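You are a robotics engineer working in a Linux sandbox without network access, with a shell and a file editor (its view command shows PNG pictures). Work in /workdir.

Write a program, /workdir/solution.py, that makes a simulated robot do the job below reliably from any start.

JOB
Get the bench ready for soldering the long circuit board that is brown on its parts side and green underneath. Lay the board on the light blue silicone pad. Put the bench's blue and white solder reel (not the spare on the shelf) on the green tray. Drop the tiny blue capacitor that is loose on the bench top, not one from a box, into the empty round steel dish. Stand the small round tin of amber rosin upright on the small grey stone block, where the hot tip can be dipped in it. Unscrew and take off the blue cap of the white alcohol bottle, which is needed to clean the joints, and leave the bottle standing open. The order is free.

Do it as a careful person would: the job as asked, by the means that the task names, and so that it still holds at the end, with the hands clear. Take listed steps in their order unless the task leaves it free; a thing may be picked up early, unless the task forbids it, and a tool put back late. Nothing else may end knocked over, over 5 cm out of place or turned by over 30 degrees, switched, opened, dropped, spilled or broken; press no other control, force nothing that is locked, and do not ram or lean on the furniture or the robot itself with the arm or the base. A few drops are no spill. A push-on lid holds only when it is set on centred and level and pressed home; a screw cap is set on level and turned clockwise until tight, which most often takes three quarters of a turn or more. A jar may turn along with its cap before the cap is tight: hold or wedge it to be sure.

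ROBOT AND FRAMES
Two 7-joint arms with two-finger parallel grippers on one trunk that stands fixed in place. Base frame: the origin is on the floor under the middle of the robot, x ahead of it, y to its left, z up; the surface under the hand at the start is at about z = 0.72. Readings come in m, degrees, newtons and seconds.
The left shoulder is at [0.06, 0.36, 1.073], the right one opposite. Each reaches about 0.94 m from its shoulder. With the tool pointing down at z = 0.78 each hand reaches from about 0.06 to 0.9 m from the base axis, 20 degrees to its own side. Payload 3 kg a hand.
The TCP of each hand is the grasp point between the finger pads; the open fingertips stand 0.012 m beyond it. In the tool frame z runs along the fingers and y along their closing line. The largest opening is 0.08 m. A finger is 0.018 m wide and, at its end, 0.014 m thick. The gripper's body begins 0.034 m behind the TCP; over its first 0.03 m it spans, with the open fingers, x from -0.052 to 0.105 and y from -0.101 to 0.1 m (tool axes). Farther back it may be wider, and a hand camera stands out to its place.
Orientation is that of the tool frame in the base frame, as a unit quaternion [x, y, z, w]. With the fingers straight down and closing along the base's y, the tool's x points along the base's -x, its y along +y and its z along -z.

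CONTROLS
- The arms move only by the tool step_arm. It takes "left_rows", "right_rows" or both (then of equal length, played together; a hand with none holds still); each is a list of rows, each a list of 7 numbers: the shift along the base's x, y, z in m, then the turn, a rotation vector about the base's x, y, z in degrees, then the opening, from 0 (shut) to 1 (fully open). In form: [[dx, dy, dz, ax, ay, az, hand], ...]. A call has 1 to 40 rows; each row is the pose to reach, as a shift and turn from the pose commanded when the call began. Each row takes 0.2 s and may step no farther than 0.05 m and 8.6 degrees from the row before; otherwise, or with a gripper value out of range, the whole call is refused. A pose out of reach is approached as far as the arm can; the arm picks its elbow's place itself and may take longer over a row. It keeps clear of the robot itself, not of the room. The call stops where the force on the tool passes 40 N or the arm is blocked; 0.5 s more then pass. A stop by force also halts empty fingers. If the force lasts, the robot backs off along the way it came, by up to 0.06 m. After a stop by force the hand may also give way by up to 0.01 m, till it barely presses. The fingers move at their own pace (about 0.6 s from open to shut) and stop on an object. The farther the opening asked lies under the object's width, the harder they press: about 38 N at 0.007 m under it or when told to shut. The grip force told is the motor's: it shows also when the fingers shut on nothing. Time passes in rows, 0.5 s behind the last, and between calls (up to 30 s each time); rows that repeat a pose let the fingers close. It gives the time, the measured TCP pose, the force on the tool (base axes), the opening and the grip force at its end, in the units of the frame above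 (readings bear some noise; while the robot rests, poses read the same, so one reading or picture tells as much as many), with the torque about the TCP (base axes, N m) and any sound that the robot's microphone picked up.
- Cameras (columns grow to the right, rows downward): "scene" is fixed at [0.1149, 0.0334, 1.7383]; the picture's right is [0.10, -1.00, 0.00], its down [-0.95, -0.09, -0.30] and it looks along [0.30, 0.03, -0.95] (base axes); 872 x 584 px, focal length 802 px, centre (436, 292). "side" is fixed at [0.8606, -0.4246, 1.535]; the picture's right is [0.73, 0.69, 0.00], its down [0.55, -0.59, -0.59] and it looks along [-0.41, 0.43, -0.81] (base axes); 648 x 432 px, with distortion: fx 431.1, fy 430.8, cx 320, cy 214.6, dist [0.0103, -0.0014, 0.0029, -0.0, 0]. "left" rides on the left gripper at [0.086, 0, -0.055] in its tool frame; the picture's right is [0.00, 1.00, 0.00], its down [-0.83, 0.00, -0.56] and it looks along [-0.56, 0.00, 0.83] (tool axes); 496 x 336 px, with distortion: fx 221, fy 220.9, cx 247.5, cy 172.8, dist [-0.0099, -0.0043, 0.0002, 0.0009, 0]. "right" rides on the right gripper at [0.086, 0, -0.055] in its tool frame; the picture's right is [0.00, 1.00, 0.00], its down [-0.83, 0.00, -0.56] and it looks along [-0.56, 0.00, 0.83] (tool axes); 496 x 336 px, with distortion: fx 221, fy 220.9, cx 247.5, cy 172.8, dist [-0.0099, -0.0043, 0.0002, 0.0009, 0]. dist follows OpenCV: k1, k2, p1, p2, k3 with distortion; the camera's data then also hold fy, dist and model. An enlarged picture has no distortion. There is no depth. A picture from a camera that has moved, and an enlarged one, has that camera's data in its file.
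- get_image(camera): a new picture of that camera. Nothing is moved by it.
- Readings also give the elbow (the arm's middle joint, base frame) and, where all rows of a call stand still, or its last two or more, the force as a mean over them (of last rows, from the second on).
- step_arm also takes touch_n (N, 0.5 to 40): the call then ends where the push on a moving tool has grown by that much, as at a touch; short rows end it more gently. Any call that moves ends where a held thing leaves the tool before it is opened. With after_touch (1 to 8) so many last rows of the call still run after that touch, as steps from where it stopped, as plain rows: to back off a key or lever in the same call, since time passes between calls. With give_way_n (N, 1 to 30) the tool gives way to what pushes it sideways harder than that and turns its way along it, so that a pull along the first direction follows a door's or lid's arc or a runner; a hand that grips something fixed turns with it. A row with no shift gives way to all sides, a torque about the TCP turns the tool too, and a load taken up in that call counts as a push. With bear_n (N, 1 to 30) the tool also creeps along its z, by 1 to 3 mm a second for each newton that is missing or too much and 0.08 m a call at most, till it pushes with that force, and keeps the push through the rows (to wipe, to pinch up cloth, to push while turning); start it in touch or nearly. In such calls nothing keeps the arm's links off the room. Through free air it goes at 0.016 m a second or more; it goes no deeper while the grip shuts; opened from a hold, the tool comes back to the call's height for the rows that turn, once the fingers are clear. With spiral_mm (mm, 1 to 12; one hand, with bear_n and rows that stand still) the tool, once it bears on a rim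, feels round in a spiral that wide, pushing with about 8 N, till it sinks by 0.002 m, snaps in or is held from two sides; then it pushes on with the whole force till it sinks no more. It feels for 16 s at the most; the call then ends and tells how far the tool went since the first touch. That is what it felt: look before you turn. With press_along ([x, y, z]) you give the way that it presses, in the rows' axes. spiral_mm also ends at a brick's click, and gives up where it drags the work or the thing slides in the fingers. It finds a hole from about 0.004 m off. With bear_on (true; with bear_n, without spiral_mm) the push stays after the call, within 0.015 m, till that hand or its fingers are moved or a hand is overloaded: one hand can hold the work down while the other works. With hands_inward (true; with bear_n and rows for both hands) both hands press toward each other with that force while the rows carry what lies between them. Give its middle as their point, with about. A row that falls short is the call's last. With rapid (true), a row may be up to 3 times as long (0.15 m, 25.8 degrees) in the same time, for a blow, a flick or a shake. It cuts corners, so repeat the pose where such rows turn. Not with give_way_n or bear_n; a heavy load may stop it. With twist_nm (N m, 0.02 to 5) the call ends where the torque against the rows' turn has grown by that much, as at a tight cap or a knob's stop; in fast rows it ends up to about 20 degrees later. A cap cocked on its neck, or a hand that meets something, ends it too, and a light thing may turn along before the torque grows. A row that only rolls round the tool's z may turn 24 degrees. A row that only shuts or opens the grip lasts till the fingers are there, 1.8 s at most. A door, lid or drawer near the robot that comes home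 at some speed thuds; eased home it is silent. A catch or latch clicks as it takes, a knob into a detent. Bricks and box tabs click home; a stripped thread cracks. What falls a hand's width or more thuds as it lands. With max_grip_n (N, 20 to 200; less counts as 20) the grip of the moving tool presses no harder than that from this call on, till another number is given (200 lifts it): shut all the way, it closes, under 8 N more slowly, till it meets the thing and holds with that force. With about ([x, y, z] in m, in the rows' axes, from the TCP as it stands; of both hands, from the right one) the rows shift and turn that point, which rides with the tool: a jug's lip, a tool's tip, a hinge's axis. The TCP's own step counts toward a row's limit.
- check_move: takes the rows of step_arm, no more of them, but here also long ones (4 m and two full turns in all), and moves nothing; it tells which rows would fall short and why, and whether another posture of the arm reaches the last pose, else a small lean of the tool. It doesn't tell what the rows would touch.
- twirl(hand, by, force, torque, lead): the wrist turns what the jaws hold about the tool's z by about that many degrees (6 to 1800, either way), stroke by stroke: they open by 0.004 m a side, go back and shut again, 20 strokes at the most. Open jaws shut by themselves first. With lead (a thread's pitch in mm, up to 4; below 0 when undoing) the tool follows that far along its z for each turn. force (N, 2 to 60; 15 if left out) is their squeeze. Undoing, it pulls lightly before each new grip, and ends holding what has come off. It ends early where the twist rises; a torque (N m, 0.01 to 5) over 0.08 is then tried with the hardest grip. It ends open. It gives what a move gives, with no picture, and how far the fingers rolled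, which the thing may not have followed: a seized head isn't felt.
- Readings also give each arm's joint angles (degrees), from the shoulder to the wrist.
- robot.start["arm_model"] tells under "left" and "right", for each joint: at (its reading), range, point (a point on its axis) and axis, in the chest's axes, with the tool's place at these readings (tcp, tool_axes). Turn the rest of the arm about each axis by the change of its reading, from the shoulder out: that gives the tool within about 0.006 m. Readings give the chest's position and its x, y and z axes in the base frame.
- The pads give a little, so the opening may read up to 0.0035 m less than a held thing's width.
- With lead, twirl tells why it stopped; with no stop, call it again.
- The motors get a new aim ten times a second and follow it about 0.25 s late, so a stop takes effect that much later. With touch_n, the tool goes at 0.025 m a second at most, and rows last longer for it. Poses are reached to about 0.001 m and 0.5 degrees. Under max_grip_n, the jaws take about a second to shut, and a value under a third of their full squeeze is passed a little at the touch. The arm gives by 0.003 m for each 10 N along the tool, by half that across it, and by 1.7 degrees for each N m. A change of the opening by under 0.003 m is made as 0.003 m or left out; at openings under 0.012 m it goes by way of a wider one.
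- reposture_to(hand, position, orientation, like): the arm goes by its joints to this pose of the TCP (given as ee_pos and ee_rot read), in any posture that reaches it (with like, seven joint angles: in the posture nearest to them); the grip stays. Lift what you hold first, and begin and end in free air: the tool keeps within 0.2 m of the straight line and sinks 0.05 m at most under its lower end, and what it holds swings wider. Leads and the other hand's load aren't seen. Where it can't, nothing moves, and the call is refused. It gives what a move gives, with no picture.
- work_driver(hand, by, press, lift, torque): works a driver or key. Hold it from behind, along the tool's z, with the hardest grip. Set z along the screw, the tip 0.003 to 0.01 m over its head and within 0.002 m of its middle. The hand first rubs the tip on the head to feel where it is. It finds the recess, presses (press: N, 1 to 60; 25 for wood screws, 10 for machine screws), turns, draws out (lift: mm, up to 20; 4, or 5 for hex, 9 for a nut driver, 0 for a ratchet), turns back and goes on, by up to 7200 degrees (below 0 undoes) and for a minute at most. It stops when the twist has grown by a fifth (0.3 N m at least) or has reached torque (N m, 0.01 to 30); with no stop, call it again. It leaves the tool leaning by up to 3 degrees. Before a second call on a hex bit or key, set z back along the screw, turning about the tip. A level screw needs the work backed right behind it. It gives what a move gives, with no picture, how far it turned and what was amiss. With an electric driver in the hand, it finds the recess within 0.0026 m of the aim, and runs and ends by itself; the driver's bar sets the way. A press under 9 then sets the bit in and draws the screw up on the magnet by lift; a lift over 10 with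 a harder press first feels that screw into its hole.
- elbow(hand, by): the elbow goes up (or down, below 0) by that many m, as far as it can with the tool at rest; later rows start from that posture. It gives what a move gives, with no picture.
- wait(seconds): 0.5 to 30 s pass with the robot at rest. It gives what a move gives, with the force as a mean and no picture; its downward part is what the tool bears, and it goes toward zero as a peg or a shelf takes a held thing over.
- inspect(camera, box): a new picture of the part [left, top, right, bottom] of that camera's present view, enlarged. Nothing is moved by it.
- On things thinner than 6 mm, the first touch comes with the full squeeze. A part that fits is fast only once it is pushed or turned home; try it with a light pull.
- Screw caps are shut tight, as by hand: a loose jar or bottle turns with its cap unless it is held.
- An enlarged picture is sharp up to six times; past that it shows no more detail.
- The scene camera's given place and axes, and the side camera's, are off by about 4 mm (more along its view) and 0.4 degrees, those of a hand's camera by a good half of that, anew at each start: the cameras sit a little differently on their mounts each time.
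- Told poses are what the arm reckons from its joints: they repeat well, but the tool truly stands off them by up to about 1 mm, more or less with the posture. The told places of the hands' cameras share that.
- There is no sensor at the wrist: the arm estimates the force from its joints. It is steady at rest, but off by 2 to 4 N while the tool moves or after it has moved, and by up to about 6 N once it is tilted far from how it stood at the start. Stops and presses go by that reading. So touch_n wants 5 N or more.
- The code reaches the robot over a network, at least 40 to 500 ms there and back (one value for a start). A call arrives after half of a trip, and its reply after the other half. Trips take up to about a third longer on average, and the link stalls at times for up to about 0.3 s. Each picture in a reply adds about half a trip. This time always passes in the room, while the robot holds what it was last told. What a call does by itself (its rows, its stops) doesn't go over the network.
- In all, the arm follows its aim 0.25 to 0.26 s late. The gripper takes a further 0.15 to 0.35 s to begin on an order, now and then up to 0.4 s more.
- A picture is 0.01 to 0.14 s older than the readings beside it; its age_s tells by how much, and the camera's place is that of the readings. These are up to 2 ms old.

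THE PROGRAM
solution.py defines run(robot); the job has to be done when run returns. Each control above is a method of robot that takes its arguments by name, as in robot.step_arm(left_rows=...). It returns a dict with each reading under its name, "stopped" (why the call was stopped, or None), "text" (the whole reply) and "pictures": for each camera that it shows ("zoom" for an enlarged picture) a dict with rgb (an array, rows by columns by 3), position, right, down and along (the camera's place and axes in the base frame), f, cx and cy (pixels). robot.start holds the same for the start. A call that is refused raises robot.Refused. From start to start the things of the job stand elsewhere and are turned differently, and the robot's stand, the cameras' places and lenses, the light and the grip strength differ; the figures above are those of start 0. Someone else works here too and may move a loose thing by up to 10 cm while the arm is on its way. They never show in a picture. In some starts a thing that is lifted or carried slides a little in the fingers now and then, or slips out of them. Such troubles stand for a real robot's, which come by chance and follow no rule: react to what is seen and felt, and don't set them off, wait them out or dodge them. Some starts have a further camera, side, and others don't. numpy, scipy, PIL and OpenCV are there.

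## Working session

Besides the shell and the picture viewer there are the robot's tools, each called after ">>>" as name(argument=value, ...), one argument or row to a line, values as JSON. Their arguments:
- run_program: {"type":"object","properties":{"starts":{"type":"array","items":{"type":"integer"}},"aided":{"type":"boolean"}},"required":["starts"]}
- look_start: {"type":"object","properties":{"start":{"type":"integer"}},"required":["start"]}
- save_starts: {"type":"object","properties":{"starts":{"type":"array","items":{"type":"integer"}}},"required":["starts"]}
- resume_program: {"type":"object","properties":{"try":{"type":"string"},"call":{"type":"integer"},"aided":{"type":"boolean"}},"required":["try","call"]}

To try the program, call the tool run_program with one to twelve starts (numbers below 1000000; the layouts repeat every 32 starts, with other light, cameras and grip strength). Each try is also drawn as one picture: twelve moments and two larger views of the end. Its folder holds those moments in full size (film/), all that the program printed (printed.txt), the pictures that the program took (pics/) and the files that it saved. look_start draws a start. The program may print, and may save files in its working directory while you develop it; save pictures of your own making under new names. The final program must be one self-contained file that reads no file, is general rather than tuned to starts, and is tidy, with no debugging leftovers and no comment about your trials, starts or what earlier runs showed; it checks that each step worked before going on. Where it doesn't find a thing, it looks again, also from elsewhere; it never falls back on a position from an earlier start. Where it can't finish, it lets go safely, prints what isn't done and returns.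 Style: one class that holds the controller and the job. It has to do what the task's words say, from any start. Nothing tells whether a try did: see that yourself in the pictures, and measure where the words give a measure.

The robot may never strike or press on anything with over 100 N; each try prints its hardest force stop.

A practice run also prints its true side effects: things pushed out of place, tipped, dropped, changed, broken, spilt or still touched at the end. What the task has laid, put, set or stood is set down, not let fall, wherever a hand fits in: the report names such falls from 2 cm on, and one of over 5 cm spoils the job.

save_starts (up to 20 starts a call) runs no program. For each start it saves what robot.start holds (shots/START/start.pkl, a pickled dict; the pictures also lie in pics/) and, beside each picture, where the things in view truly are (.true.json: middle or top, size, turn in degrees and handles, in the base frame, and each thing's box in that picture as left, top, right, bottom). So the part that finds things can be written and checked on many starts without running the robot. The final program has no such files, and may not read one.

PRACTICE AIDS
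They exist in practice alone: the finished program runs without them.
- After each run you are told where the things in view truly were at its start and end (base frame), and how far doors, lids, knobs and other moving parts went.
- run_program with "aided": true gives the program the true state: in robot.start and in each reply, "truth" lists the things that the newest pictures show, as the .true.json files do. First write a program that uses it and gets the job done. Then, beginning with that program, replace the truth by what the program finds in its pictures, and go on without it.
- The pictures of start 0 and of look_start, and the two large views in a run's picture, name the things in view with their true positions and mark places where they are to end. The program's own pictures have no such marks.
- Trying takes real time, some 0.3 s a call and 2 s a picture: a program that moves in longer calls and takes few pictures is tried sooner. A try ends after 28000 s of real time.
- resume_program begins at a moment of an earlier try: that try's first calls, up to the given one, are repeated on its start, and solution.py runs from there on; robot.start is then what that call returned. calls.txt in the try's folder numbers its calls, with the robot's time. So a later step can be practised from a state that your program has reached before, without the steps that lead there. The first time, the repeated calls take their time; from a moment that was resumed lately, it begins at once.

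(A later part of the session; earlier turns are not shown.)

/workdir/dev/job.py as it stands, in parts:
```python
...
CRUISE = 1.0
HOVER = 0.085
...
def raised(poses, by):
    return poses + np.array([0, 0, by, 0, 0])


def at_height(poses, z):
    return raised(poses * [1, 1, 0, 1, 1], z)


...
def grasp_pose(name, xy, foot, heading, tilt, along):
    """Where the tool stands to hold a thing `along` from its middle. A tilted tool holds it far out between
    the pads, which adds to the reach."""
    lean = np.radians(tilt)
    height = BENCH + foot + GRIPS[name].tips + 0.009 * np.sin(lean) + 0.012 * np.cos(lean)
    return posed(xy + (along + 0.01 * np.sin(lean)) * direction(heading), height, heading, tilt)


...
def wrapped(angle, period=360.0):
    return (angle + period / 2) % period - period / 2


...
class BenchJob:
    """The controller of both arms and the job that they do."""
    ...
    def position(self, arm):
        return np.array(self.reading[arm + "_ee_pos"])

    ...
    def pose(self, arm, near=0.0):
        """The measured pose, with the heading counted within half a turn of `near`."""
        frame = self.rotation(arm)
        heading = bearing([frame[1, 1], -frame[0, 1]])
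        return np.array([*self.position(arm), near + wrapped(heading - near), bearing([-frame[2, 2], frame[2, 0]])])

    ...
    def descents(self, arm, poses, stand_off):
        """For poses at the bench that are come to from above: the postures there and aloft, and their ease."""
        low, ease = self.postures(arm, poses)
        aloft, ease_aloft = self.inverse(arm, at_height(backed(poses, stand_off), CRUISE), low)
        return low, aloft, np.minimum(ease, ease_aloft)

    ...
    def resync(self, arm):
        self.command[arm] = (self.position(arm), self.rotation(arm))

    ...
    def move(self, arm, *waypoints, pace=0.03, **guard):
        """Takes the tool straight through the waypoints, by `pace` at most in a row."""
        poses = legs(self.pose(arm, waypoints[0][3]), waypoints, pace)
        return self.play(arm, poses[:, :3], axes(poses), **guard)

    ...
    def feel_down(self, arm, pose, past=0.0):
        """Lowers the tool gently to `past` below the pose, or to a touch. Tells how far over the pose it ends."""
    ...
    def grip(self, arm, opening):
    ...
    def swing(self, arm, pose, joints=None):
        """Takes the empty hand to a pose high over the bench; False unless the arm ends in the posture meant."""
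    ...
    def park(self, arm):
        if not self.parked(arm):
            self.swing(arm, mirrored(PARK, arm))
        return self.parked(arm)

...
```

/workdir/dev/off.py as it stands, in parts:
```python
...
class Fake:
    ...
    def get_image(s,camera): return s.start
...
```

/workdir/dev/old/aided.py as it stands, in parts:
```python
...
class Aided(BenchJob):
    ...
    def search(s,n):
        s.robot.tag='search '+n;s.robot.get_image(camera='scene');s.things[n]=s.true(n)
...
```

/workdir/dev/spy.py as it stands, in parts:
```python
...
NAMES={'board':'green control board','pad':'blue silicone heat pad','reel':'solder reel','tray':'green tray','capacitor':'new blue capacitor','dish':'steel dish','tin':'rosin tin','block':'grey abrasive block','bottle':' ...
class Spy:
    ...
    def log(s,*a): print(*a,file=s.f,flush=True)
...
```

>>> run_program(
  starts=[238,231,233,242],
  aided=true,
)

```text
start 238: the program ran to its end; ended at 347 s after 198 calls; force stops 0; side effects: none; picture: runs/025_start238/film.png
truly, at the start (base frame, m): green control board middle [0.355, 0.331, 0.728], turned 96.0 degrees; blue silicone heat pad middle [0.459, -0.055, 0.724], turned -72.0 degrees; solder reel middle [0.479, 0.054, 0.73], turned 66.0 degrees; green tray top [0.467, -0.299, 0.722], turned 4.0 degrees; new blue capacitor middle [0.452, 0.362, 0.726], turned -58.0 degrees; steel dish middle [0.508, 0.2, 0.736], turned -178.0 degrees; rosin tin middle [0.66, -0.161, 0.732], turned 7.0 degrees; grey abrasive block middle [0.757, -0.231, 0.727], turned -74.0 degrees; alcohol bottle middle [0.375, 0.025, 0.781], turned -169.0 degrees; soldering gun cord middle [0.698, -0.321, 0.725]; gun trigger middle [0.703, 0.195, 0.746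], slid to -0.0 (shut 0.0, open 0.005); red test probe middle [0.652, 0.29, 0.725], turned -95.0 degrees; green tray middle [0.467, -0.299, 0.727], turned 4.0 degrees; black test probe middle [0.632, 0.309, 0.725], turned -102.0 degrees; soldering gun middle [0.715, 0.184, 0.746], turned 83.0 degrees; soldering gun plug middle [0.928, -0.296, 0.757], turned -86.0 degrees
truly, at the end (base frame, m): green control board middle [0.458, -0.053, 0.736], turned 4.0 degrees; blue silicone heat pad middle [0.459, -0.055, 0.724], turned -72.0 degrees; solder reel middle [0.472, -0.289, 0.732], turned 75.0 degrees; green tray top [0.467, -0.299, 0.722], turned 4.0 degrees; new blue capacitor middle [0.508, 0.2, 0.73], turned -73.0 degrees; steel dish middle [0.508, 0.2, 0.736], turned -178.0 degrees; rosin tin middle [0.758, -0.232, 0.746], turned -8.0 degrees; grey abrasive block middle [0.757, -0.231, 0.727], turned -74.0 degrees; alcohol bottle middle [0.376, 0.025, 0.781], turned -169.0 degrees
truly, parts that move: gun trigger slides from 0 (shut) to 5 (open) mm: -0 at the start, -0 to -0 on the way, -0 at the end; right crocodile clip turns from 0 (shut) to 24 (open) degrees: -0 at the start, -0 to -0 on the way, -0 at the end; right clip arm turns from 0 (shut) to 60 (open) degrees: -0 at the start, -0 to -0 on the way, -0 at the end; long-nose pliers handle turns from 0 (shut) to 38 (open) degrees: -0 at the start, -0 to -0 on the way, -0 at the end; red socket switch turns from -12 (shut) to 12 (open) degrees: 12 at the start, 12 to 12 on the way, 12 at the end
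26 survey
197 survey
The bench is ready.
cap ([0.527, -0.126, 0.727], 0) real 416

start 231: the program ran to its end; ended at 333 s after 196 calls; force stops 0; side effects: none; picture: runs/025_start231/film.png
truly, at the start (base frame, m): green control board middle [0.457, 0.102, 0.728], turned -42.0 degrees; blue silicone heat pad middle [0.393, -0.049, 0.724], turned -170.0 degrees; solder reel middle [0.513, -0.224, 0.73], turned 129.0 degrees; green tray top [0.452, -0.341, 0.722], turned -2.0 degrees; new blue capacitor middle [0.619, 0.221, 0.726], turned -44.0 degrees; steel dish middle [0.514, 0.265, 0.736], turned 43.0 degrees; rosin tin middle [0.585, 0.055, 0.732], turned 66.0 degrees; grey abrasive block middle [0.679, -0.362, 0.727], turned -45.0 degrees; alcohol bottle middle [0.523, -0.132, 0.781], turned 146.0 degrees; alcohol bottle cap middle [0.523, -0.132, 0.838], turned 146.0 degrees; black test probe middle [0.68, 0.247, 0.725], turned -108.0 degrees; red test probe middle [0.697, 0.227, 0.725], turned -101.0 degrees; gun trigger middle [0.739, 0.126, 0.746], slid to -0.0 (shut 0.0, open 0.005); green tray middle [0.452, -0.341, 0.727], turned -2.0 degrees; bulged capacitor middle [0.48, 0.073, 0.728], turned -42.0 degrees; soldering gun cord middle [0.68, -0.387, 0.725]
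truly, at the end (base frame, m): green control board middle [0.393, -0.046, 0.736], turned -80.0 degrees; blue silicone heat pad middle [0.394, -0.05, 0.724], turned -170.0 degrees; solder reel middle [0.446, -0.33, 0.732], turned 121.0 degrees; green tray top [0.452, -0.341, 0.722], turned -2.0 degrees; new blue capacitor middle [0.512, 0.263, 0.73], turned -46.0 degrees; steel dish middle [0.514, 0.265, 0.736], turned 43.0 degrees; rosin tin middle [0.679, -0.359, 0.746], turned 20.0 degrees; grey abrasive block middle [0.679, -0.362, 0.727], turned -45.0 degrees; alcohol bottle middle [0.525, -0.131, 0.781], turned 144.0 degrees
truly, parts that move: gun trigger slides from 0 (shut) to 5 (open) mm: -0 at the start, -0 to -0 on the way, -0 at the end; right crocodile clip turns from 0 (shut) to 24 (open) degrees: -0 at the start, -0 to -0 on the way, -0 at the end; long-nose pliers handle turns from 0 (shut) to 38 (open) degrees: -0 at the start, -0 to -0 on the way, -0 at the end; small pliers handle turns from 0 (shut) to 38 (open) degrees: -0 at the start, -0 to -0 on the way, -0 at the end
26 survey
195 survey
The bench is ready.
cap ([0.694, -0.233, 0.727], 0) real 409

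start 233: the program ran to its end; ended at 351 s after 193 calls; force stops 0; side effects: none; picture: runs/025_start233/film.png
truly, at the start (base frame, m): green control board middle [0.49, 0.15, 0.728], turned 175.0 degrees; blue silicone heat pad middle [0.567, -0.178, 0.724], turned -164.0 degrees; solder reel middle [0.578, 0.012, 0.73], turned 172.0 degrees; green tray top [0.465, -0.336, 0.722], turned -3.0 degrees; new blue capacitor middle [0.772, 0.266, 0.726], turned -98.0 degrees; steel dish middle [0.538, 0.237, 0.736], turned -14.0 degrees; rosin tin middle [0.826, -0.262, 0.732], turned -41.0 degrees; grey abrasive block middle [0.777, -0.198, 0.727], turned 91.0 degrees; alcohol bottle middle [0.418, 0.017, 0.781], turned -75.0 degrees; green tray middle [0.465, -0.336, 0.727], turned -3.0 degrees; black test probe middle [0.705, 0.247, 0.725], turned -109.0 degrees; soldering gun cord middle [0.691, -0.387, 0.725]; red test probe middle [0.722, 0.226, 0.725], turned -102.0 degrees; alcohol bottle cap middle [0.418, 0.017, 0.838], turned -75.0 degrees; gun trigger middle [0.761, 0.124, 0.746], slid to -0.0 (shut 0.0, open 0.005); bulged capacitor middle [0.455, 0.16, 0.728], turned 175.0 degrees
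truly, at the end (base frame, m): green control board middle [0.567, -0.177, 0.736], turned 105.0 degrees; blue silicone heat pad middle [0.568, -0.178, 0.724], turned -164.0 degrees; solder reel middle [0.461, -0.324, 0.732], turned 104.0 degrees; green tray top [0.465, -0.336, 0.722], turned -3.0 degrees; new blue capacitor middle [0.537, 0.235, 0.73], turned -92.0 degrees; steel dish middle [0.538, 0.237, 0.736], turned -14.0 degrees; rosin tin middle [0.777, -0.197, 0.746], turned -42.0 degrees; grey abrasive block middle [0.777, -0.198, 0.727], turned 91.0 degrees; alcohol bottle middle [0.417, 0.016, 0.781], turned -76.0 degrees
truly, parts that move: gun trigger slides from 0 (shut) to 5 (open) mm: -0 at the start, -0 to -0 on the way, -0 at the end; tweezers leg turns from 0 (shut) to 3 (open) degrees: -0 at the start, -0 to -0 on the way, -0 at the end
26 survey
192 survey
The bench is ready.
cap ([0.435, -0.064, 0.727], 0) real 436

start 242: the program ran to its end; ended at 395 s after 195 calls; force stops 0; side effects: none; picture: runs/025_start242/film.png
truly, at the start (base frame, m): green control board middle [0.376, 0.091, 0.728], turned -87.0 degrees; blue silicone heat pad middle [0.423, -0.138, 0.724], turned 23.0 degrees; solder reel middle [0.54, -0.107, 0.73], turned -64.0 degrees; green tray top [0.466, -0.271, 0.722], turned 2.0 degrees; new blue capacitor middle [0.521, 0.164, 0.726], turned -108.0 degrees; steel dish middle [0.365, 0.258, 0.736], turned 17.0 degrees; rosin tin middle [0.738, -0.247, 0.732], turned -133.0 degrees; grey abrasive block middle [0.766, -0.169, 0.727], turned 162.0 degrees; alcohol bottle middle [0.539, -0.011, 0.781], turned 135.0 degrees; alcohol bottle cap middle [0.539, -0.011, 0.838], turned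 135.0 degrees; bulged capacitor middle [0.371, 0.055, 0.728], turned -87.0 degrees; gun trigger middle [0.719, 0.215, 0.746], slid to -0.0 (shut 0.0, open 0.005); soldering gun middle [0.73, 0.204, 0.746], turned 81.0 degrees; red test probe middle [0.67, 0.312, 0.725], turned -97.0 degrees; black test probe middle [0.651, 0.331, 0.725], turned -104.0 degrees; green tray middle [0.466, -0.271, 0.727], turned 2.0 degrees
truly, at the end (base frame, m): green control board middle [0.422, -0.136, 0.736], turned -22.0 degrees; blue silicone heat pad middle [0.423, -0.137, 0.724], turned 23.0 degrees; solder reel middle [0.467, -0.284, 0.732], turned -86.0 degrees; green tray top [0.466, -0.271, 0.722], turned 2.0 degrees; new blue capacitor middle [0.365, 0.257, 0.73], turned -93.0 degrees; steel dish middle [0.366, 0.258, 0.736], turned 17.0 degrees; rosin tin middle [0.766, -0.167, 0.746], turned -133.0 degrees; grey abrasive block middle [0.766, -0.168, 0.727], turned 162.0 degrees; alcohol bottle middle [0.539, -0.01, 0.781], turned 141.0 degrees
truly, parts that move: gun trigger slides from 0 (shut) to 5 (open) mm: -0 at the start, -0 to -0 on the way, -0 at the end; right crocodile clip turns from 0 (shut) to 24 (open) degrees: -0 at the start, -0 to -0 on the way, -0 at the end; right clip arm turns from 0 (shut) to 60 (open) degrees: -0 at the start, -0 to -0 on the way, -0 at the end; red socket switch turns from -12 (shut) to 12 (open) degrees: 12 at the start, 12 to 12 on the way, 12 at the end; tweezers leg turns from 0 (shut) to 3 (open) degrees: -0 at the start, -0 to -0 on the way, -0 at the end
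26 survey
92 ## CONFIRM capacitor True 0.18/0.2 moved 0.7
194 survey
The bench is ready.
cap ([0.584, -0.138, 0.727], 0) real 478
```

```bash
cd /workdir; cat > dev/cc <<'E'
#!/usr/bin/env python3
import sys
L=[l.split() for l in open(sys.argv[1]+'/calls.txt')]
a,b=int(sys.argv[2]),int(sys.argv[3]);p=0;o=[]
for l in L:
    n,t=int(l[0]),float(l[1])
    if a<=n<=b:o.append('%d%s%.1f'%(n,{'step_arm':':','inspect':'I','reposture_to':'R','wait':'W'}.get(l[3],l[3]),t-p))
    p=t
print(' '.join(o))
E
chmod +x dev/cc; dev/cc runs/024_start238 26 200; echo; dev/cc runs/025_start238 26 125; grep -n PLAN -A1 runs/025_start238/log.txt | cut -c1-60
```

```text
26I0.2 27R21.1 28:1.8 29I0.2 30:2.3 31I0.1 32:3.1 33I0.2 34:3.9 35I0.1 36:1.8 37:1.6 38:2.8 39I0.1 40:2.0 41:1.0 42:2.4 43:1.4 44:1.5 45:1.2 46I0.1 47:5.6 48R2.5 49:2.6 50I0.2 51:2.4 52I0.1 53:3.2 54I0.1 55:4.2 56I0.1 57I0.2 58I0.2 59I0.2 60:1.8 61:1.6 62:4.8 63I0.1 64:1.9 65:1.4 66:1.4 67:2.5 68:1.6 69:1.5 70:1.2 71I0.1 72:4.6 73R3.0 74:1.8 75I0.1 76I0.3 77:2.4 78I0.2 79:3.4 80I0.1 81:4.7 82I0.1 83I0.3 84:1.1 85:1.6 86:1.7 87:1.8 88W1.7 89:2.2 90R3.0 91I0.1 92I0.2 93R3.8 94I0.1 95I0.2 96R2.1 97I0.1 98I0.2 99R2.2 100I0.2 101I0.2 102R3.8 103R2.4 104I0.1 105I0.2 106R3.1 107I0.2 108I0.2 109R1.9 110I0.1 111I0.2 112R2.2 113I0.1 114I0.2 115R13.0 116:1.8 117I0.2 118:2.5 119I0.1 120:3.5 121I0.1 122:4.4 123I0.1 124:1.2 125:1.6 126:1.7 127:2.3 128W1.6 129:2.1 130R1.7 131I0.1 132I0.2 133R3.1 134I0.1 135I0.2 136R2.0 137I0.1 138I0.2 139R2.3 140I0.1 141I0.2 142R3.9 143R2.9 144I0.1 145I0.2 146R3.9 147I0.1 148I0.2 149R2.2 150I0.2 151I0.1 152R2.4 153I0.1 154I0.2 155R11.5 156R3.6 157:1.8 158I0.2 159:2.4 160I0.1 161:3.1 162I0.2 163:3.9 164I0.1 165:1.8 166:1.6 167:2.8 168I0.1 169:1.6 170:1.0 171:2.0 172:2.6 173:1.7 174:1.4 175:1.3 176I0.1 177:3.2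 178R1.3 179:1.9 180I0.1 181I0.3 182:2.4 183I0.1 184:3.5 185I0.2 186:4.4 187I0.2 188:1.2 189:1.0 190:1.6 191:1.7 192:5.2 193I0.1 194:2.4 195:1.3 196:1.1 197:2.4 198:1.1 199:1.6 200:1.5

26I0.2 27R19.9 28:2.0 29I0.1 30:2.4 31I0.1 32:3.2 33I0.1 34:3.9 35I0.2 36:1.7 37:1.7 38:3.7 39I0.2 40:1.9 41:1.1 42:2.5 43:1.4 44:1.5 45:1.2 46I0.1 47:5.6 48R1.8 49:1.8 50I0.2 51:2.4 52I0.2 53:3.2 54I0.1 55:3.9 56I0.1 57I0.3 58I0.2 59I0.2 60:1.8 61:1.6 62:4.7 63I0.2 64:1.9 65:1.4 66:1.4 67:2.4 68:1.5 69:1.4 70:1.3 71I0.1 72:4.4 73R3.0 74:1.8 75I0.2 76I0.2 77:2.5 78I0.1 79:3.5 80I0.1 81:4.5 82I0.2 83I0.3 84:1.1 85:1.6 86:1.7 87:5.1 88:2.8 89I0.2 90:2.3 91:1.1 92:1.0 93:2.5 94:1.0 95:1.7 96:1.4 97:1.2 98I0.2 99:4.1 100R4.0 101R3.5 102:1.9 103I0.1 104:2.5 105I0.1 106:3.1 107I0.1 108:4.0 109I0.1 110:1.6 111:1.6 112:2.7 113I0.2 114:1.6 115:1.0 116:2.0 117:2.5 118:1.6 119:1.5 120:1.2 121I0.1 122:2.3 123R3.7 124:1.5 125I0.1
28:## PLAN tin r t0 a0.00 0>-14 m-0.3
29-27 51 repo r 0 [0.6595, -0.1609, 0.9996] F [0.1, 0.8, 1.6
--
61:## PLAN reel r t15 a0.00 65>75 m-1.1
62-47 86 step r 6 [0.756, -0.2311, 0.9999] F [-0.4, 0.8, 0.2
--
101:## PLAN boar r t0 a0.00 95>3 m-1.3
102-72 124 step r 6 [0.4732, -0.275, 0.9999] F [0.2, -0.4, -
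--
143:## PLAN capa l t0 a0.00 75>59 m-2.7
144-99 170 step r 6 [0.4589, -0.056, 1.0004] F [-0.6, -0.1, 
--
181:## PLAN cap l t0 a0.00 105>0 m-4.2
182-122 209 step l 6 [0.5083, 0.2, 1.0006] F [1.2, -0.2, -1.
```

View /workdir/runs/024_start238/film.png

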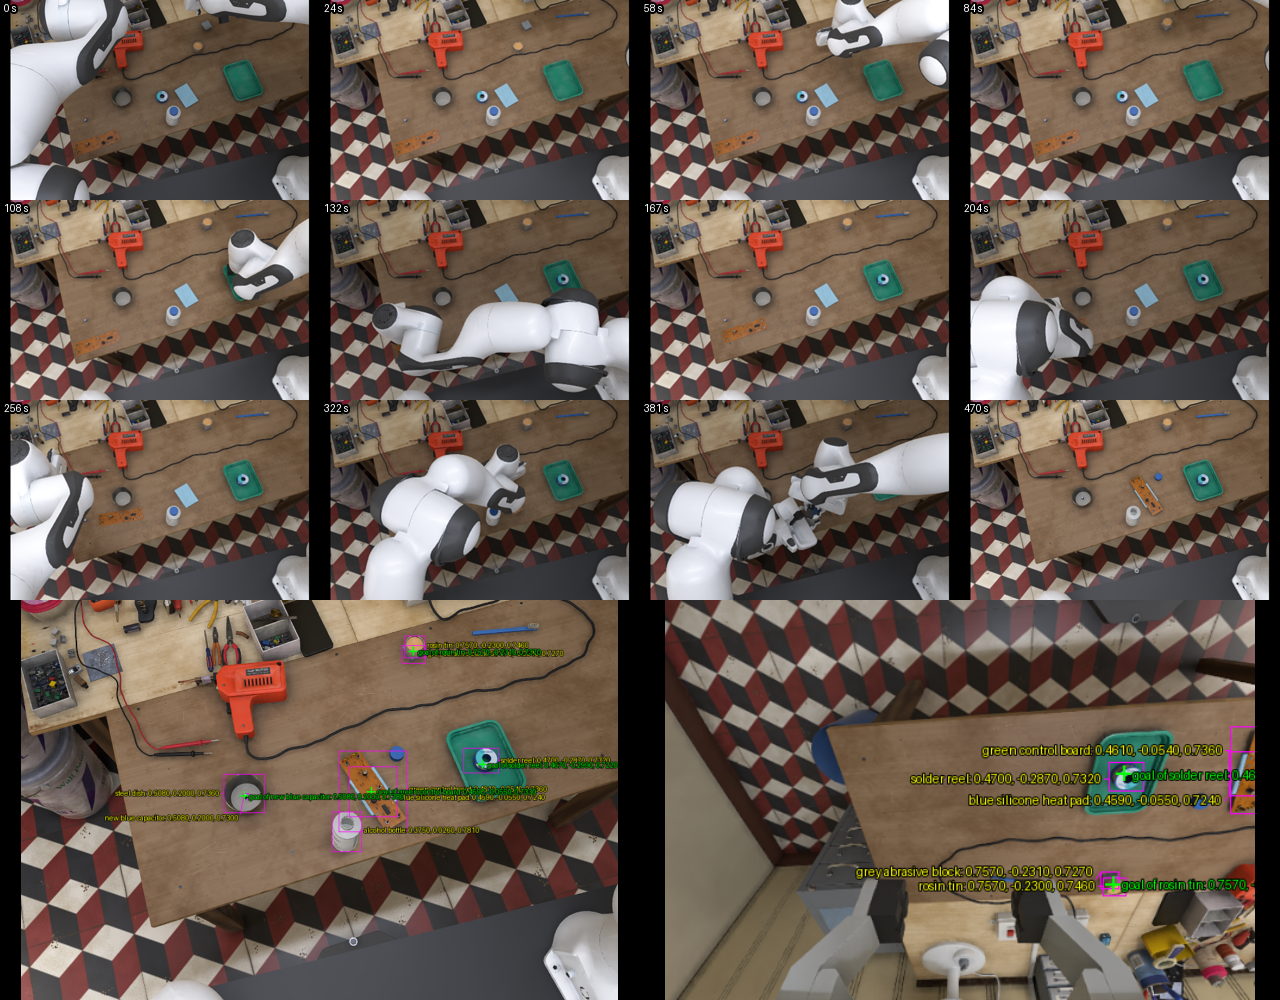

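```bash
cd /workdir; cat > solution.py <<'E'
def run(robot):
    print("\n".join(l[:260] for l in robot.start["text"].split("\n") if not l.startswith(("chest","left_joint","right_joint","left_elbow","right_elbow","left_ee_rot","right_ee_rot"))))
E
for s in 023_start231 023_start233 024_start242; do echo $s; dev/cc runs/$s 27 125; done
```

```text
023_start231
27R21.2 28:1.8 29I0.1 30I0.1 31:2.2 32I0.1 33:3.0 34I0.1 35:3.8 36I0.1 37:2.0 38:1.6 39:4.8 40I0.1 41:1.8 42:1.0 43:2.6 44:1.5 45:1.4 46:1.2 47I0.1 48:6.1 49R2.4 50R2.9 51:1.8 52I0.0 53:2.4 54I0.1 55:3.3 56I0.1 57:4.4 58I0.1 59:1.1 60:1.0 61:1.4 62:1.5 63:2.5 64:1.0 65:1.0 66:2.3 67:0.9 68:1.6 69:1.4 70:1.2 71I0.0 72:5.7 73R3.0 74R2.5 75:1.8 76I0.1 77:2.3 78I0.0 79:3.1 80I0.1 81:4.0 82I0.1 83:1.6 84:1.8 85:2.3 86I0.0 87:1.8 88:1.3 89:1.3 90:2.3 91:1.4 92:1.4 93:1.2 94I0.0 95:3.9 96R2.0 97R2.5 98:1.8 99I0.1 100:2.3 101I0.1 102:3.0 103I0.1 104:3.8 105I0.1 106I0.1 107I0.2 108I0.1 109:1.6 110:1.6 111:2.0 112I0.1 113:1.4 114:1.0 115:1.9 116:2.6 117:1.3 118:1.4 119:1.2 120I0.1 121:2.1 122R3.9 123:1.3 124I0.1 125I0.1
023_start233
27R23.0 28:1.9 29I0.2 30:2.3 31I0.2 32:3.2 33I0.2 34:4.2 35I0.2 36:1.8 37:1.7 38:2.9 39I0.2 40:1.9 41:1.1 42:2.5 43:1.7 44:1.4 45:1.3 46I0.2 47:4.8 48R2.4 49:1.8 50I0.2 51I0.3 52:2.5 53I0.2 54:3.2 55I0.1 56:4.0 57I0.2 58I0.3 59:1.8 60:1.7 61:4.7 62I0.2 63:2.0 64:1.4 65:1.4 66:2.6 67:1.5 68:1.5 69:1.3 70I0.2 71:3.8 72R3.1 73:2.7 74I0.2 75:2.5 76I0.2 77:3.5 78I0.2 79:4.8 80I0.2 81:1.2 82:1.1 83:1.7 84:1.7 85:4.7 86I0.1 87:2.4 88:1.2 89:1.1 90:2.5 91:1.0 92:1.7 93:1.5 94:1.3 95I0.2 96:3.4 97R3.3 98R3.6 99:2.6 100I0.2 101:2.4 102I0.2 103:3.2 104I0.2 105:4.2 106I0.1 107:1.9 108:1.6 109:3.6 110I0.2 111:1.6 112:1.1 113:2.0 114:2.7 115:1.5 116:1.4 117:1.3 118I0.2 119:2.4 120R3.7 121:1.5 122I0.2 123I0.3 124:6.2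 125R3.7
024_start242
27R23.7 28:2.0 29I0.4 30:2.6 31I0.4 32:3.5 33I0.3 34:4.3 35I0.3 36:2.1 37:1.9 38:3.0 39I0.3 40:2.4 41:1.3 42:2.8 43:1.6 44:1.7 45:1.4 46I0.4 47:6.8 48R3.0 49:2.0 50I0.4 51:2.8 52I0.3 53:3.5 54I0.4 55:4.3 56I0.4 57:2.1 58:1.8 59:3.0 60I0.4 61:2.2 62:1.6 63:1.6 64:2.5 65:1.9 66:1.7 67:1.5 68I0.3 69:5.9 70R2.7 71:2.0 72I0.4 73I0.6 74:2.7 75I0.3 76:3.5 77I0.4 78:4.4 79I0.4 80I0.6 81:2.0 82:1.9 83:3.0 84I0.3 85:2.0 86:1.3 87:2.1 88:3.0 89:1.7 90:1.7 91:1.4 92I0.4 93:3.8 94R3.5 95:2.0 96I0.4 97:2.8 98I0.5 99:3.8 100I0.3 101:5.1 102I0.3 103:1.5 104:1.4 105:1.8 106:1.9 107:3.7 108I0.4 109:2.8 110:1.3 111:1.3 112:2.8 113:1.3 114:1.9 115:1.6 116:1.6 117I0.3 118:2.9 119R3.3 120R3.7 121:1.8 122I0.3 123I0.7 124I0.5 125:6.5
```

>>> resume_program(
  try="024_start238",
  call=127,
)

```text
start 238: the program ran to its end; ended at 211 s after 0 calls; force stops 1, the hardest at 40 N; side effects: none; picture: runs/026_start238/film.png
truly, at the start (base frame, m): green control board middle [0.355, 0.331, 0.728], turned 96.0 degrees; blue silicone heat pad middle [0.459, -0.055, 0.724], turned -72.0 degrees; solder reel middle [0.479, 0.054, 0.73], turned 66.0 degrees; green tray top [0.467, -0.299, 0.722], turned 4.0 degrees; new blue capacitor middle [0.452, 0.362, 0.726], turned -58.0 degrees; steel dish middle [0.508, 0.2, 0.736], turned -178.0 degrees; rosin tin middle [0.66, -0.161, 0.732], turned 7.0 degrees; grey abrasive block middle [0.757, -0.231, 0.727], turned -74.0 degrees; alcohol bottle middle [0.375, 0.025, 0.781], turned -169.0 degrees; soldering gun cord middle [0.698, -0.321, 0.725]; gun trigger middle [0.703, 0.195, 0.746], slid to -0.0 (shut 0.0, open 0.005); red test probe middle [0.652, 0.29, 0.725], turned -95.0 degrees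; green tray middle [0.467, -0.299, 0.727], turned 4.0 degrees; black test probe middle [0.632, 0.309, 0.725], turned -102.0 degrees; soldering gun middle [0.715, 0.184, 0.746], turned 83.0 degrees; soldering gun plug middle [0.928, -0.296, 0.757], turned -86.0 degrees
truly, at the end (base frame, m): green control board middle [0.435, 0.224, 0.728], turned 86.0 degrees; blue silicone heat pad middle [0.459, -0.055, 0.724], turned -72.0 degrees; solder reel middle [0.47, -0.287, 0.732], turned 76.0 degrees; green tray top [0.467, -0.299, 0.722], turned 4.0 degrees; new blue capacitor middle [0.452, 0.362, 0.726], turned -58.0 degrees; steel dish middle [0.508, 0.2, 0.736], turned -178.0 degrees; rosin tin middle [0.757, -0.23, 0.746], turned -8.0 degrees; grey abrasive block middle [0.757, -0.231, 0.727], turned -74.0 degrees; alcohol bottle middle [0.375, 0.025, 0.781], turned -169.0 degrees; bulged capacitor middle [0.443, 0.26, 0.728], turned 86.0 degrees; black test probe middle [0.632, 0.309, 0.725], turned -102.0 degrees; red test probe middle [0.652, 0.29, 0.725], turned -95.0 degrees; alcohol bottle cap middle [0.375, 0.025, 0.838], turned -169.0 degrees; gun trigger middle [0.703, 0.195, 0.746], slid to -0.0 (shut 0.0, open 0.005); soldering gun middle [0.715, 0.184, 0.746], turned 83.0 degrees; eraser middle [0.825, 0.081, 0.734], turned -98.0 degrees
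truly, parts that move: gun trigger slides from 0 (shut) to 5 (open) mm: -0 at the start, -0 to -0 on the way, -0 at the end; right crocodile clip turns from 0 (shut) to 24 (open) degrees: -0 at the start, -0 to -0 on the way, -0 at the end; right clip arm turns from 0 (shut) to 60 (open) degrees: -0 at the start, -0 to -0 on the way, -0 at the end; long-nose pliers handle turns from 0 (shut) to 38 (open) degrees: -0 at the start, -0 to -0 on the way, -0 at the end; red socket switch turns from -12 (shut) to 12 (open) degrees: 12 at the start, 12 to 12 on the way, 12 at the end
clock: 210.5
left_ee_pos: [0.4894, 0.1914, 0.7775]
left_contact_force: [0.0, 0.2, -1.0]
left_moment: [-0.13, 0.03, -0.02]
left_gripper_width: 0.0399
left_finger_force: 0.1
right_ee_pos: [0.3299, -0.5997, 1.1002]
right_contact_force: [-1.2, 0.9, 0.5]
right_moment: [-0.22, 0.01, -0.26]
right_gripper_width: 0.0402
right_finger_force: 0.1
left joints allow a turn about the tool's z of: [190.0, -230.0]
stops so far: 1, the hardest at 40 N
stopped in row 8 (left hand): the held thing left the tool; the commanded pose is now the measured one
```

>>> resume_program(
  try="024_start238",
  call=87,
)

```text
start 238: the program ran to its end; ended at 147 s after 0 calls; force stops 0; side effects: none; picture: runs/027_start238/film.png
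truly, at the start (base frame, m): green control board middle [0.355, 0.331, 0.728], turned 96.0 degrees; blue silicone heat pad middle [0.459, -0.055, 0.724], turned -72.0 degrees; solder reel middle [0.479, 0.054, 0.73], turned 66.0 degrees; green tray top [0.467, -0.299, 0.722], turned 4.0 degrees; new blue capacitor middle [0.452, 0.362, 0.726], turned -58.0 degrees; steel dish middle [0.508, 0.2, 0.736], turned -178.0 degrees; rosin tin middle [0.66, -0.161, 0.732], turned 7.0 degrees; grey abrasive block middle [0.757, -0.231, 0.727], turned -74.0 degrees; alcohol bottle middle [0.375, 0.025, 0.781], turned -169.0 degrees; soldering gun cord middle [0.698, -0.321, 0.725]; gun trigger middle [0.703, 0.195, 0.746], slid to -0.0 (shut 0.0, open 0.005); red test probe middle [0.652, 0.29, 0.725], turned -95.0 degrees; green tray middle [0.467, -0.299, 0.727], turned 4.0 degrees; black test probe middle [0.632, 0.309, 0.725], turned -102.0 degrees; soldering gun middle [0.715, 0.184, 0.746], turned 83.0 degrees; soldering gun plug middle [0.928, -0.296, 0.757], turned -86.0 degrees
truly, at the end (base frame, m): green control board middle [0.397, 0.295, 0.728], turned 95.0 degrees; blue silicone heat pad middle [0.459, -0.055, 0.724], turned -72.0 degrees; solder reel middle [0.47, -0.287, 0.732], turned 76.0 degrees; new blue capacitor middle [0.452, 0.362, 0.726], turned -58.0 degrees; steel dish middle [0.508, 0.2, 0.736], turned -178.0 degrees; rosin tin middle [0.757, -0.23, 0.746], turned -8.0 degrees; grey abrasive block middle [0.757, -0.231, 0.727], turned -74.0 degrees; alcohol bottle middle [0.375, 0.025, 0.781], turned -169.0 degrees; bulged capacitor middle [0.399, 0.332, 0.728], turned 95.0 degrees; black test probe middle [0.632, 0.309, 0.725], turned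 -102.0 degrees; red test probe middle [0.652, 0.29, 0.725], turned -95.0 degrees; alcohol bottle cap middle [0.375, 0.025, 0.838], turned -169.0 degrees; gun trigger middle [0.703, 0.195, 0.746], slid to -0.0 (shut 0.0, open 0.005); soldering gun middle [0.715, 0.184, 0.746], turned 83.0 degrees; blue screwdriver middle [0.87, 0.216, 0.726], turned -2.0 degrees
truly, parts that move: gun trigger slides from 0 (shut) to 5 (open) mm: -0 at the start, -0 to -0 on the way, -0 at the end; right crocodile clip turns from 0 (shut) to 24 (open) degrees: -0 at the start, -0 to -0 on the way, -0 at the end; right clip arm turns from 0 (shut) to 60 (open) degrees: -0 at the start, -0 to -0 on the way, -0 at the end; long-nose pliers handle turns from 0 (shut) to 38 (open) degrees: -0 at the start, -0 to -0 on the way, -0 at the end; red socket switch turns from -12 (shut) to 12 (open) degrees: 12 at the start, 12 to 12 on the way, 12 at the end
clock: 147.0
left_ee_pos: [0.3303, 0.5999, 1.0996]
left_contact_force: [2.3, -0.4, -1.2]
left_moment: [-0.12, 0.22, 0.1]
left_gripper_width: 0.08
left_finger_force: 0.1
right_ee_pos: [0.4153, 0.2771, 0.7719]
right_contact_force: [-0.8, 1.7, -0.7]
right_moment: [-0.33, -0.16, -0.07]
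right_gripper_width: 0.0402
right_finger_force: 0.0
right joints allow a turn about the tool's z of: [170.0, -190.0]
stopped in row 5 (right hand): the held thing left the tool; the commanded pose is now the measured one
```

>>> resume_program(
  try="024_start238",
  call=189,
)

```text
start 238: the program ran to its end; ended at 307 s after 0 calls; force stops 1, the hardest at 40 N; side effects: none; picture: runs/028_start238/film.png
truly, at the start (base frame, m): green control board middle [0.355, 0.331, 0.728], turned 96.0 degrees; blue silicone heat pad middle [0.459, -0.055, 0.724], turned -72.0 degrees; solder reel middle [0.479, 0.054, 0.73], turned 66.0 degrees; green tray top [0.467, -0.299, 0.722], turned 4.0 degrees; new blue capacitor middle [0.452, 0.362, 0.726], turned -58.0 degrees; steel dish middle [0.508, 0.2, 0.736], turned -178.0 degrees; rosin tin middle [0.66, -0.161, 0.732], turned 7.0 degrees; grey abrasive block middle [0.757, -0.231, 0.727], turned -74.0 degrees; alcohol bottle middle [0.375, 0.025, 0.781], turned -169.0 degrees; soldering gun cord middle [0.698, -0.321, 0.725]; gun trigger middle [0.703, 0.195, 0.746], slid to -0.0 (shut 0.0, open 0.005); red test probe middle [0.652, 0.29, 0.725], turned -95.0 degrees; green tray middle [0.467, -0.299, 0.727], turned 4.0 degrees; black test probe middle [0.632, 0.309, 0.725], turned -102.0 degrees; soldering gun middle [0.715, 0.184, 0.746], turned 83.0 degrees; soldering gun plug middle [0.928, -0.296, 0.757], turned -86.0 degrees
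truly, at the end (base frame, m): green control board middle [0.539, 0.049, 0.728], turned 96.0 degrees; blue silicone heat pad middle [0.459, -0.055, 0.724], turned -72.0 degrees; solder reel middle [0.47, -0.287, 0.732], turned 76.0 degrees; green tray top [0.467, -0.299, 0.722], turned 4.0 degrees; new blue capacitor middle [0.507, 0.2, 0.73], turned -79.0 degrees; steel dish middle [0.508, 0.2, 0.736], turned -178.0 degrees; rosin tin middle [0.757, -0.23, 0.746], turned -8.0 degrees; grey abrasive block middle [0.757, -0.231, 0.727], turned -74.0 degrees; alcohol bottle middle [0.375, 0.025, 0.781], turned -169.0 degrees; bulged capacitor middle [0.541, 0.085, 0.728], turned 96.0 degrees; black test probe middle [0.632, 0.309, 0.725], turned -102.0 degrees; red test probe middle [0.652, 0.29, 0.725], turned -95.0 degrees; alcohol bottle cap middle [0.375, 0.025, 0.838], turned -169.0 degrees; gun trigger middle [0.703, 0.195, 0.746], slid to -0.0 (shut 0.0, open 0.005); soldering gun middle [0.715, 0.184, 0.746], turned 83.0 degrees; blue screwdriver middle [0.87, 0.216, 0.726], turned -2.0 degrees
truly, parts that move: gun trigger slides from 0 (shut) to 5 (open) mm: -0 at the start, -0 to -0 on the way, -0 at the end; right crocodile clip turns from 0 (shut) to 24 (open) degrees: -0 at the start, -0 to -0 on the way, -0 at the end
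clock: 307.1
left_ee_pos: [0.4393, 0.2622, 0.7323]
left_contact_force: [-0.1, -1.1, -0.8]
left_mean force: [-1.4, -1.25, 6.77]
left_moment: [-0.04, 0.0, 0.13]
left_gripper_width: 0.04
left_finger_force: 0.2
right_ee_pos: [0.3307, -0.6002, 1.1001]
right_contact_force: [-0.2, 1.4, 0.3]
right_mean force: [0.01, 1.3, 0.25]
right_moment: [-0.53, 0.14, -0.21]
right_gripper_width: 0.0402
right_finger_force: 0.1
left joints allow a turn about the tool's z of: [360.0, -70.0]
stops so far: 2, the hardest at 40 N
stopped in row 1 (left hand): the force on the tool passed its limit at 40 N (the readings are from after the stop); the commanded pose is now the measured one
```

```bash
cd /workdir; cat > dev/gx.py <<'E'
from job import *
from spy import *
import re
def run(robot):
    j=BenchJob(Spy(robot));r=j.robot
    T=r.T[NAMES['board']];arm='left'
    j.park('right')
    def truth():
        r.get_image(camera='left');return r.T[NAMES['board']]
    hs=T['yaw']+np.array([0.,180]);P=grasp_pose('board',np.array(T['centre'][:2]),0,wrapped(hs),0,0)
    low,aloft,ease=j.descents(arm,P,HOVER);i=ease.argmax();pose=P[i]
    j.opening[arm]=0.062;j.swing(arm,at_height(pose,CRUISE),aloft[i]);j.move(arm,raised(pose,0.03))
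    res={}
    def rows(ws,dz=None,**k):
        dz=dz or [0]*len(ws)
        j.reading=r.step_arm(left_rows=[[0,0,z,0,0,0,w/0.08] for w,z in zip(ws,dz)],**k);j.opening[arm]=ws[-1]
        m=re.search(r'limit at (\d+)',j.reading['text'])
        if j.reading['stopped']: j.resync(arm)
        return int(m.group(1)) if m else 0
    for n in range(10):
        for press,v in product((0.0025,0.0035),'ABC'):
            r.log('##',n,press,v)
            p=pose+np.array([*np.random.uniform(-.001,.001,2),0,np.random.uniform(-1,1),0])
            j.move(arm,raised(p,0.006+0.001*np.random.rand()))
            over=j.feel_down(arm,p,past=0.003);j.move(arm,raised(p,over-press));F=j.reading['left_contact_force'][2]
            if v=='A': f=rows([0.04]*3,max_grip_n=200)
            if v=='B': f=rows(list(np.linspace(0.062,0.04,8)[1:])+[0.04],max_grip_n=200)
            if v=='C': f=rows([0.04]*3,max_grip_n=45)
            res.setdefault((press,v),[]).append('%d(%.0f,%.1f,%.0f)'%(f,F,1000*(j.position(arm)[2]-pose[2]),j.reading['left_finger_force']))
            j.move(arm,raised(p,0.002));j.grip(arm,0.062)
    for k in res: print(k,*res[k])
E
dev/use gx
```

```text
(no output)
```

>>> run_program(
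  starts=[231,242],
  aided=true,
)

```text
start 231: the program ran to its end; ended at 494 s after 364 calls; force stops 12, the hardest at 59 N; side effects: none; picture: runs/029_start231/film.png
truly, at the start (base frame, m): green control board middle [0.457, 0.102, 0.728], turned -42.0 degrees; blue silicone heat pad middle [0.393, -0.049, 0.724], turned -170.0 degrees; solder reel middle [0.513, -0.224, 0.73], turned 129.0 degrees; green tray top [0.452, -0.341, 0.722], turned -2.0 degrees; new blue capacitor middle [0.619, 0.221, 0.726], turned -44.0 degrees; steel dish middle [0.514, 0.265, 0.736], turned 43.0 degrees; rosin tin middle [0.585, 0.055, 0.732], turned 66.0 degrees; grey abrasive block middle [0.679, -0.362, 0.727], turned -45.0 degrees; alcohol bottle middle [0.523, -0.132, 0.781], turned 146.0 degrees; alcohol bottle cap middle [0.523, -0.132, 0.838], turned 146.0 degrees; black test probe middle [0.68, 0.247, 0.725], turned -108.0 degrees; red test probe middle [0.697, 0.227, 0.725], turned -101.0 degrees; gun trigger middle [0.739, 0.126, 0.746], slid to -0.0 (shut 0.0, open 0.005); green tray middle [0.452, -0.341, 0.727], turned -2.0 degrees; bulged capacitor middle [0.48, 0.073, 0.728], turned -42.0 degrees; soldering gun cord middle [0.68, -0.387, 0.725]
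truly, at the end (base frame, m): green control board middle [0.447, 0.111, 0.728], turned -42.0 degrees; blue silicone heat pad middle [0.393, -0.049, 0.724], turned -170.0 degrees; solder reel middle [0.513, -0.224, 0.73], turned 129.0 degrees; green tray top [0.452, -0.341, 0.722], turned -2.0 degrees; new blue capacitor middle [0.619, 0.221, 0.726], turned -44.0 degrees; steel dish middle [0.514, 0.265, 0.736], turned 43.0 degrees; rosin tin middle [0.585, 0.055, 0.732], turned 66.0 degrees; grey abrasive block middle [0.679, -0.362, 0.727], turned -45.0 degrees; alcohol bottle middle [0.523, -0.132, 0.781], turned 146.0 degrees; bulged capacitor middle [0.47, 0.083, 0.728], turned -42.0 degrees; alcohol bottle cap middle [0.523, -0.132, 0.838], turned 146.0 degrees; black test probe middle [0.68, 0.247, 0.725], turned -108.0 degrees; red test probe middle [0.697, 0.227, 0.725], turned -101.0 degrees; gun trigger middle [0.739, 0.126, 0.746], slid to -0.0 (shut 0.0, open 0.005); soldering gun middle [0.749, 0.114, 0.746], turned 77.0 degrees; eraser middle [0.847, 0.0, 0.734], turned -104.0 degrees
truly, parts that move: gun trigger slides from 0 (shut) to 5 (open) mm: -0 at the start, -0 to -0 on the way, -0 at the end
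(0.0025, 'A') 0(5,0.0,36) 0(8,-0.1,37) 0(2,-0.3,37) 0(5,0.0,38) 0(6,-0.1,38) 0(5,0.0,37) 0(6,0.0,38) 40(7,-0.1,37) 40(6,-0.1,37) 0(6,-0.1,37)
(0.0025, 'B') 0(4,0.1,40) 0(4,0.0,40) 0(6,0.0,37) 0(4,-0.2,41) 0(6,-0.1,41) 0(6,-0.1,40) 0(4,0.0,40) 0(5,-0.3,41) 0(7,-0.1,40) 0(7,-0.1,40)
(0.0025, 'C') 0(4,0.0,37) 0(10,0.0,38) 0(6,0.0,37) 0(5,-0.2,37) 0(6,0.0,37) 0(4,-0.1,37) 0(4,0.0,37) 0(4,-0.1,38) 0(4,-0.1,38) 59(5,0.0,37)
(0.0035, 'A') 0(6,0.0,37) 0(8,0.1,37) 0(7,-0.2,37) 40(9,-0.2,37) 40(8,0.1,37) 0(10,-0.1,38) 0(8,-0.2,37) 0(9,-0.2,37) 57(6,0.2,0) 0(8,0.1,37)
(0.0035, 'B') 0(10,0.1,40) 0(10,0.0,41) 0(8,0.1,41) 0(16,-0.1,40) 0(8,0.0,41) 0(8,-0.2,41) 0(10,0.1,40) 0(8,0.0,40) 0(7,1.6,0) 0(10,-0.1,40)
(0.0035, 'C') 0(9,0.0,37) 48(8,0.1,3) 53(7,-0.1,38) 0(12,-0.1,37) 0(7,0.0,37) 43(8,0.1,0) 40(7,-0.2,0) 0(8,-0.1,37) 0(9,0.0,38) 0(7,0.1,38)

start 242: the program ran to its end; ended at 592 s after 369 calls; force stops 20, the hardest at 66 N; side effects: none; picture: runs/029_start242/film.png
truly, at the start (base frame, m): green control board middle [0.376, 0.091, 0.728], turned -87.0 degrees; blue silicone heat pad middle [0.423, -0.138, 0.724], turned 23.0 degrees; solder reel middle [0.54, -0.107, 0.73], turned -64.0 degrees; green tray top [0.466, -0.271, 0.722], turned 2.0 degrees; new blue capacitor middle [0.521, 0.164, 0.726], turned -108.0 degrees; steel dish middle [0.365, 0.258, 0.736], turned 17.0 degrees; rosin tin middle [0.738, -0.247, 0.732], turned -133.0 degrees; grey abrasive block middle [0.766, -0.169, 0.727], turned 162.0 degrees; alcohol bottle middle [0.539, -0.011, 0.781], turned 135.0 degrees; alcohol bottle cap middle [0.539, -0.011, 0.838], turned 135.0 degrees; bulged capacitor middle [0.371, 0.055, 0.728], turned -87.0 degrees; gun trigger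 middle [0.719, 0.215, 0.746], slid to -0.0 (shut 0.0, open 0.005); soldering gun middle [0.73, 0.204, 0.746], turned 81.0 degrees; red test probe middle [0.67, 0.312, 0.725], turned -97.0 degrees; black test probe middle [0.651, 0.331, 0.725], turned -104.0 degrees; green tray middle [0.466, -0.271, 0.727], turned 2.0 degrees
truly, at the end (base frame, m): green control board middle [0.376, 0.087, 0.728], turned -87.0 degrees; blue silicone heat pad middle [0.423, -0.138, 0.724], turned 23.0 degrees; solder reel middle [0.54, -0.107, 0.73], turned -64.0 degrees; green tray top [0.466, -0.271, 0.722], turned 2.0 degrees; new blue capacitor middle [0.521, 0.164, 0.726], turned -108.0 degrees; steel dish middle [0.365, 0.258, 0.736], turned 17.0 degrees; rosin tin middle [0.738, -0.247, 0.732], turned -133.0 degrees; grey abrasive block middle [0.766, -0.169, 0.727], turned 162.0 degrees; alcohol bottle middle [0.539, -0.011, 0.781], turned 135.0 degrees; bulged capacitor middle [0.372, 0.051, 0.728], turned -87.0 degrees; alcohol bottle cap middle [0.539, -0.011, 0.838], turned 135.0 degrees; gun trigger middle [0.719, 0.215, 0.746], slid to -0.0 (shut 0.0, open 0.005); green tray middle [0.466, -0.271, 0.727], turned 2.0 degrees; black test probe middle [0.651, 0.331, 0.725], turned -104.0 degrees; red test probe middle [0.67, 0.312, 0.725], turned -97.0 degrees; soldering gun middle [0.73, 0.204, 0.746], turned 81.0 degrees
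truly, parts that move: gun trigger slides from 0 (shut) to 5 (open) mm: -0 at the start, -0 to -0 on the way, -0 at the end
(0.0025, 'A') 0(6,0.6,35) 0(7,0.6,36) 0(8,0.7,35) 0(6,2.3,0) 44(4,0.7,34) 0(6,0.5,35) 40(9,0.6,0) 40(5,0.8,0) 0(6,0.7,35) 0(5,0.5,36)
(0.0025, 'B') 0(7,0.6,38) 0(5,0.4,39) 0(8,0.4,39) 0(4,2.3,0) 0(8,0.5,38) 0(4,0.7,39) 0(6,0.6,39) 53(7,0.5,0) 40(10,0.6,0) 0(5,0.5,39)
(0.0025, 'C') 0(6,0.8,36) 55(5,0.8,3) 0(6,0.6,36) 0(8,2.4,1) 0(6,0.4,36) 0(4,0.8,36) 0(9,0.5,36) 48(6,0.5,36) 0(4,0.7,35) 40(11,0.6,36)
(0.0035, 'A') 52(8,0.6,36) 58(9,0.4,0) 0(11,0.5,35) 0(7,2.3,1) 40(12,0.8,36) 0(8,0.6,35) 0(11,0.7,34) 40(10,0.7,35) 0(8,0.6,36) 0(8,0.7,36)
(0.0035, 'B') 0(8,0.5,38) 0(9,0.5,38) 0(9,0.7,38) 0(8,2.1,4) 0(14,0.4,38) 0(8,0.3,38) 0(7,0.7,38) 0(8,0.6,38) 0(8,0.5,38) 0(7,0.5,39)
(0.0035, 'C') 0(8,0.6,36) 40(6,0.5,36) 40(9,0.9,36) 0(8,2.3,0) 42(10,0.5,36) 0(9,0.6,37) 0(9,0.5,35) 0(9,0.6,36) 64(8,0.7,0) 42(9,0.9,0)
```

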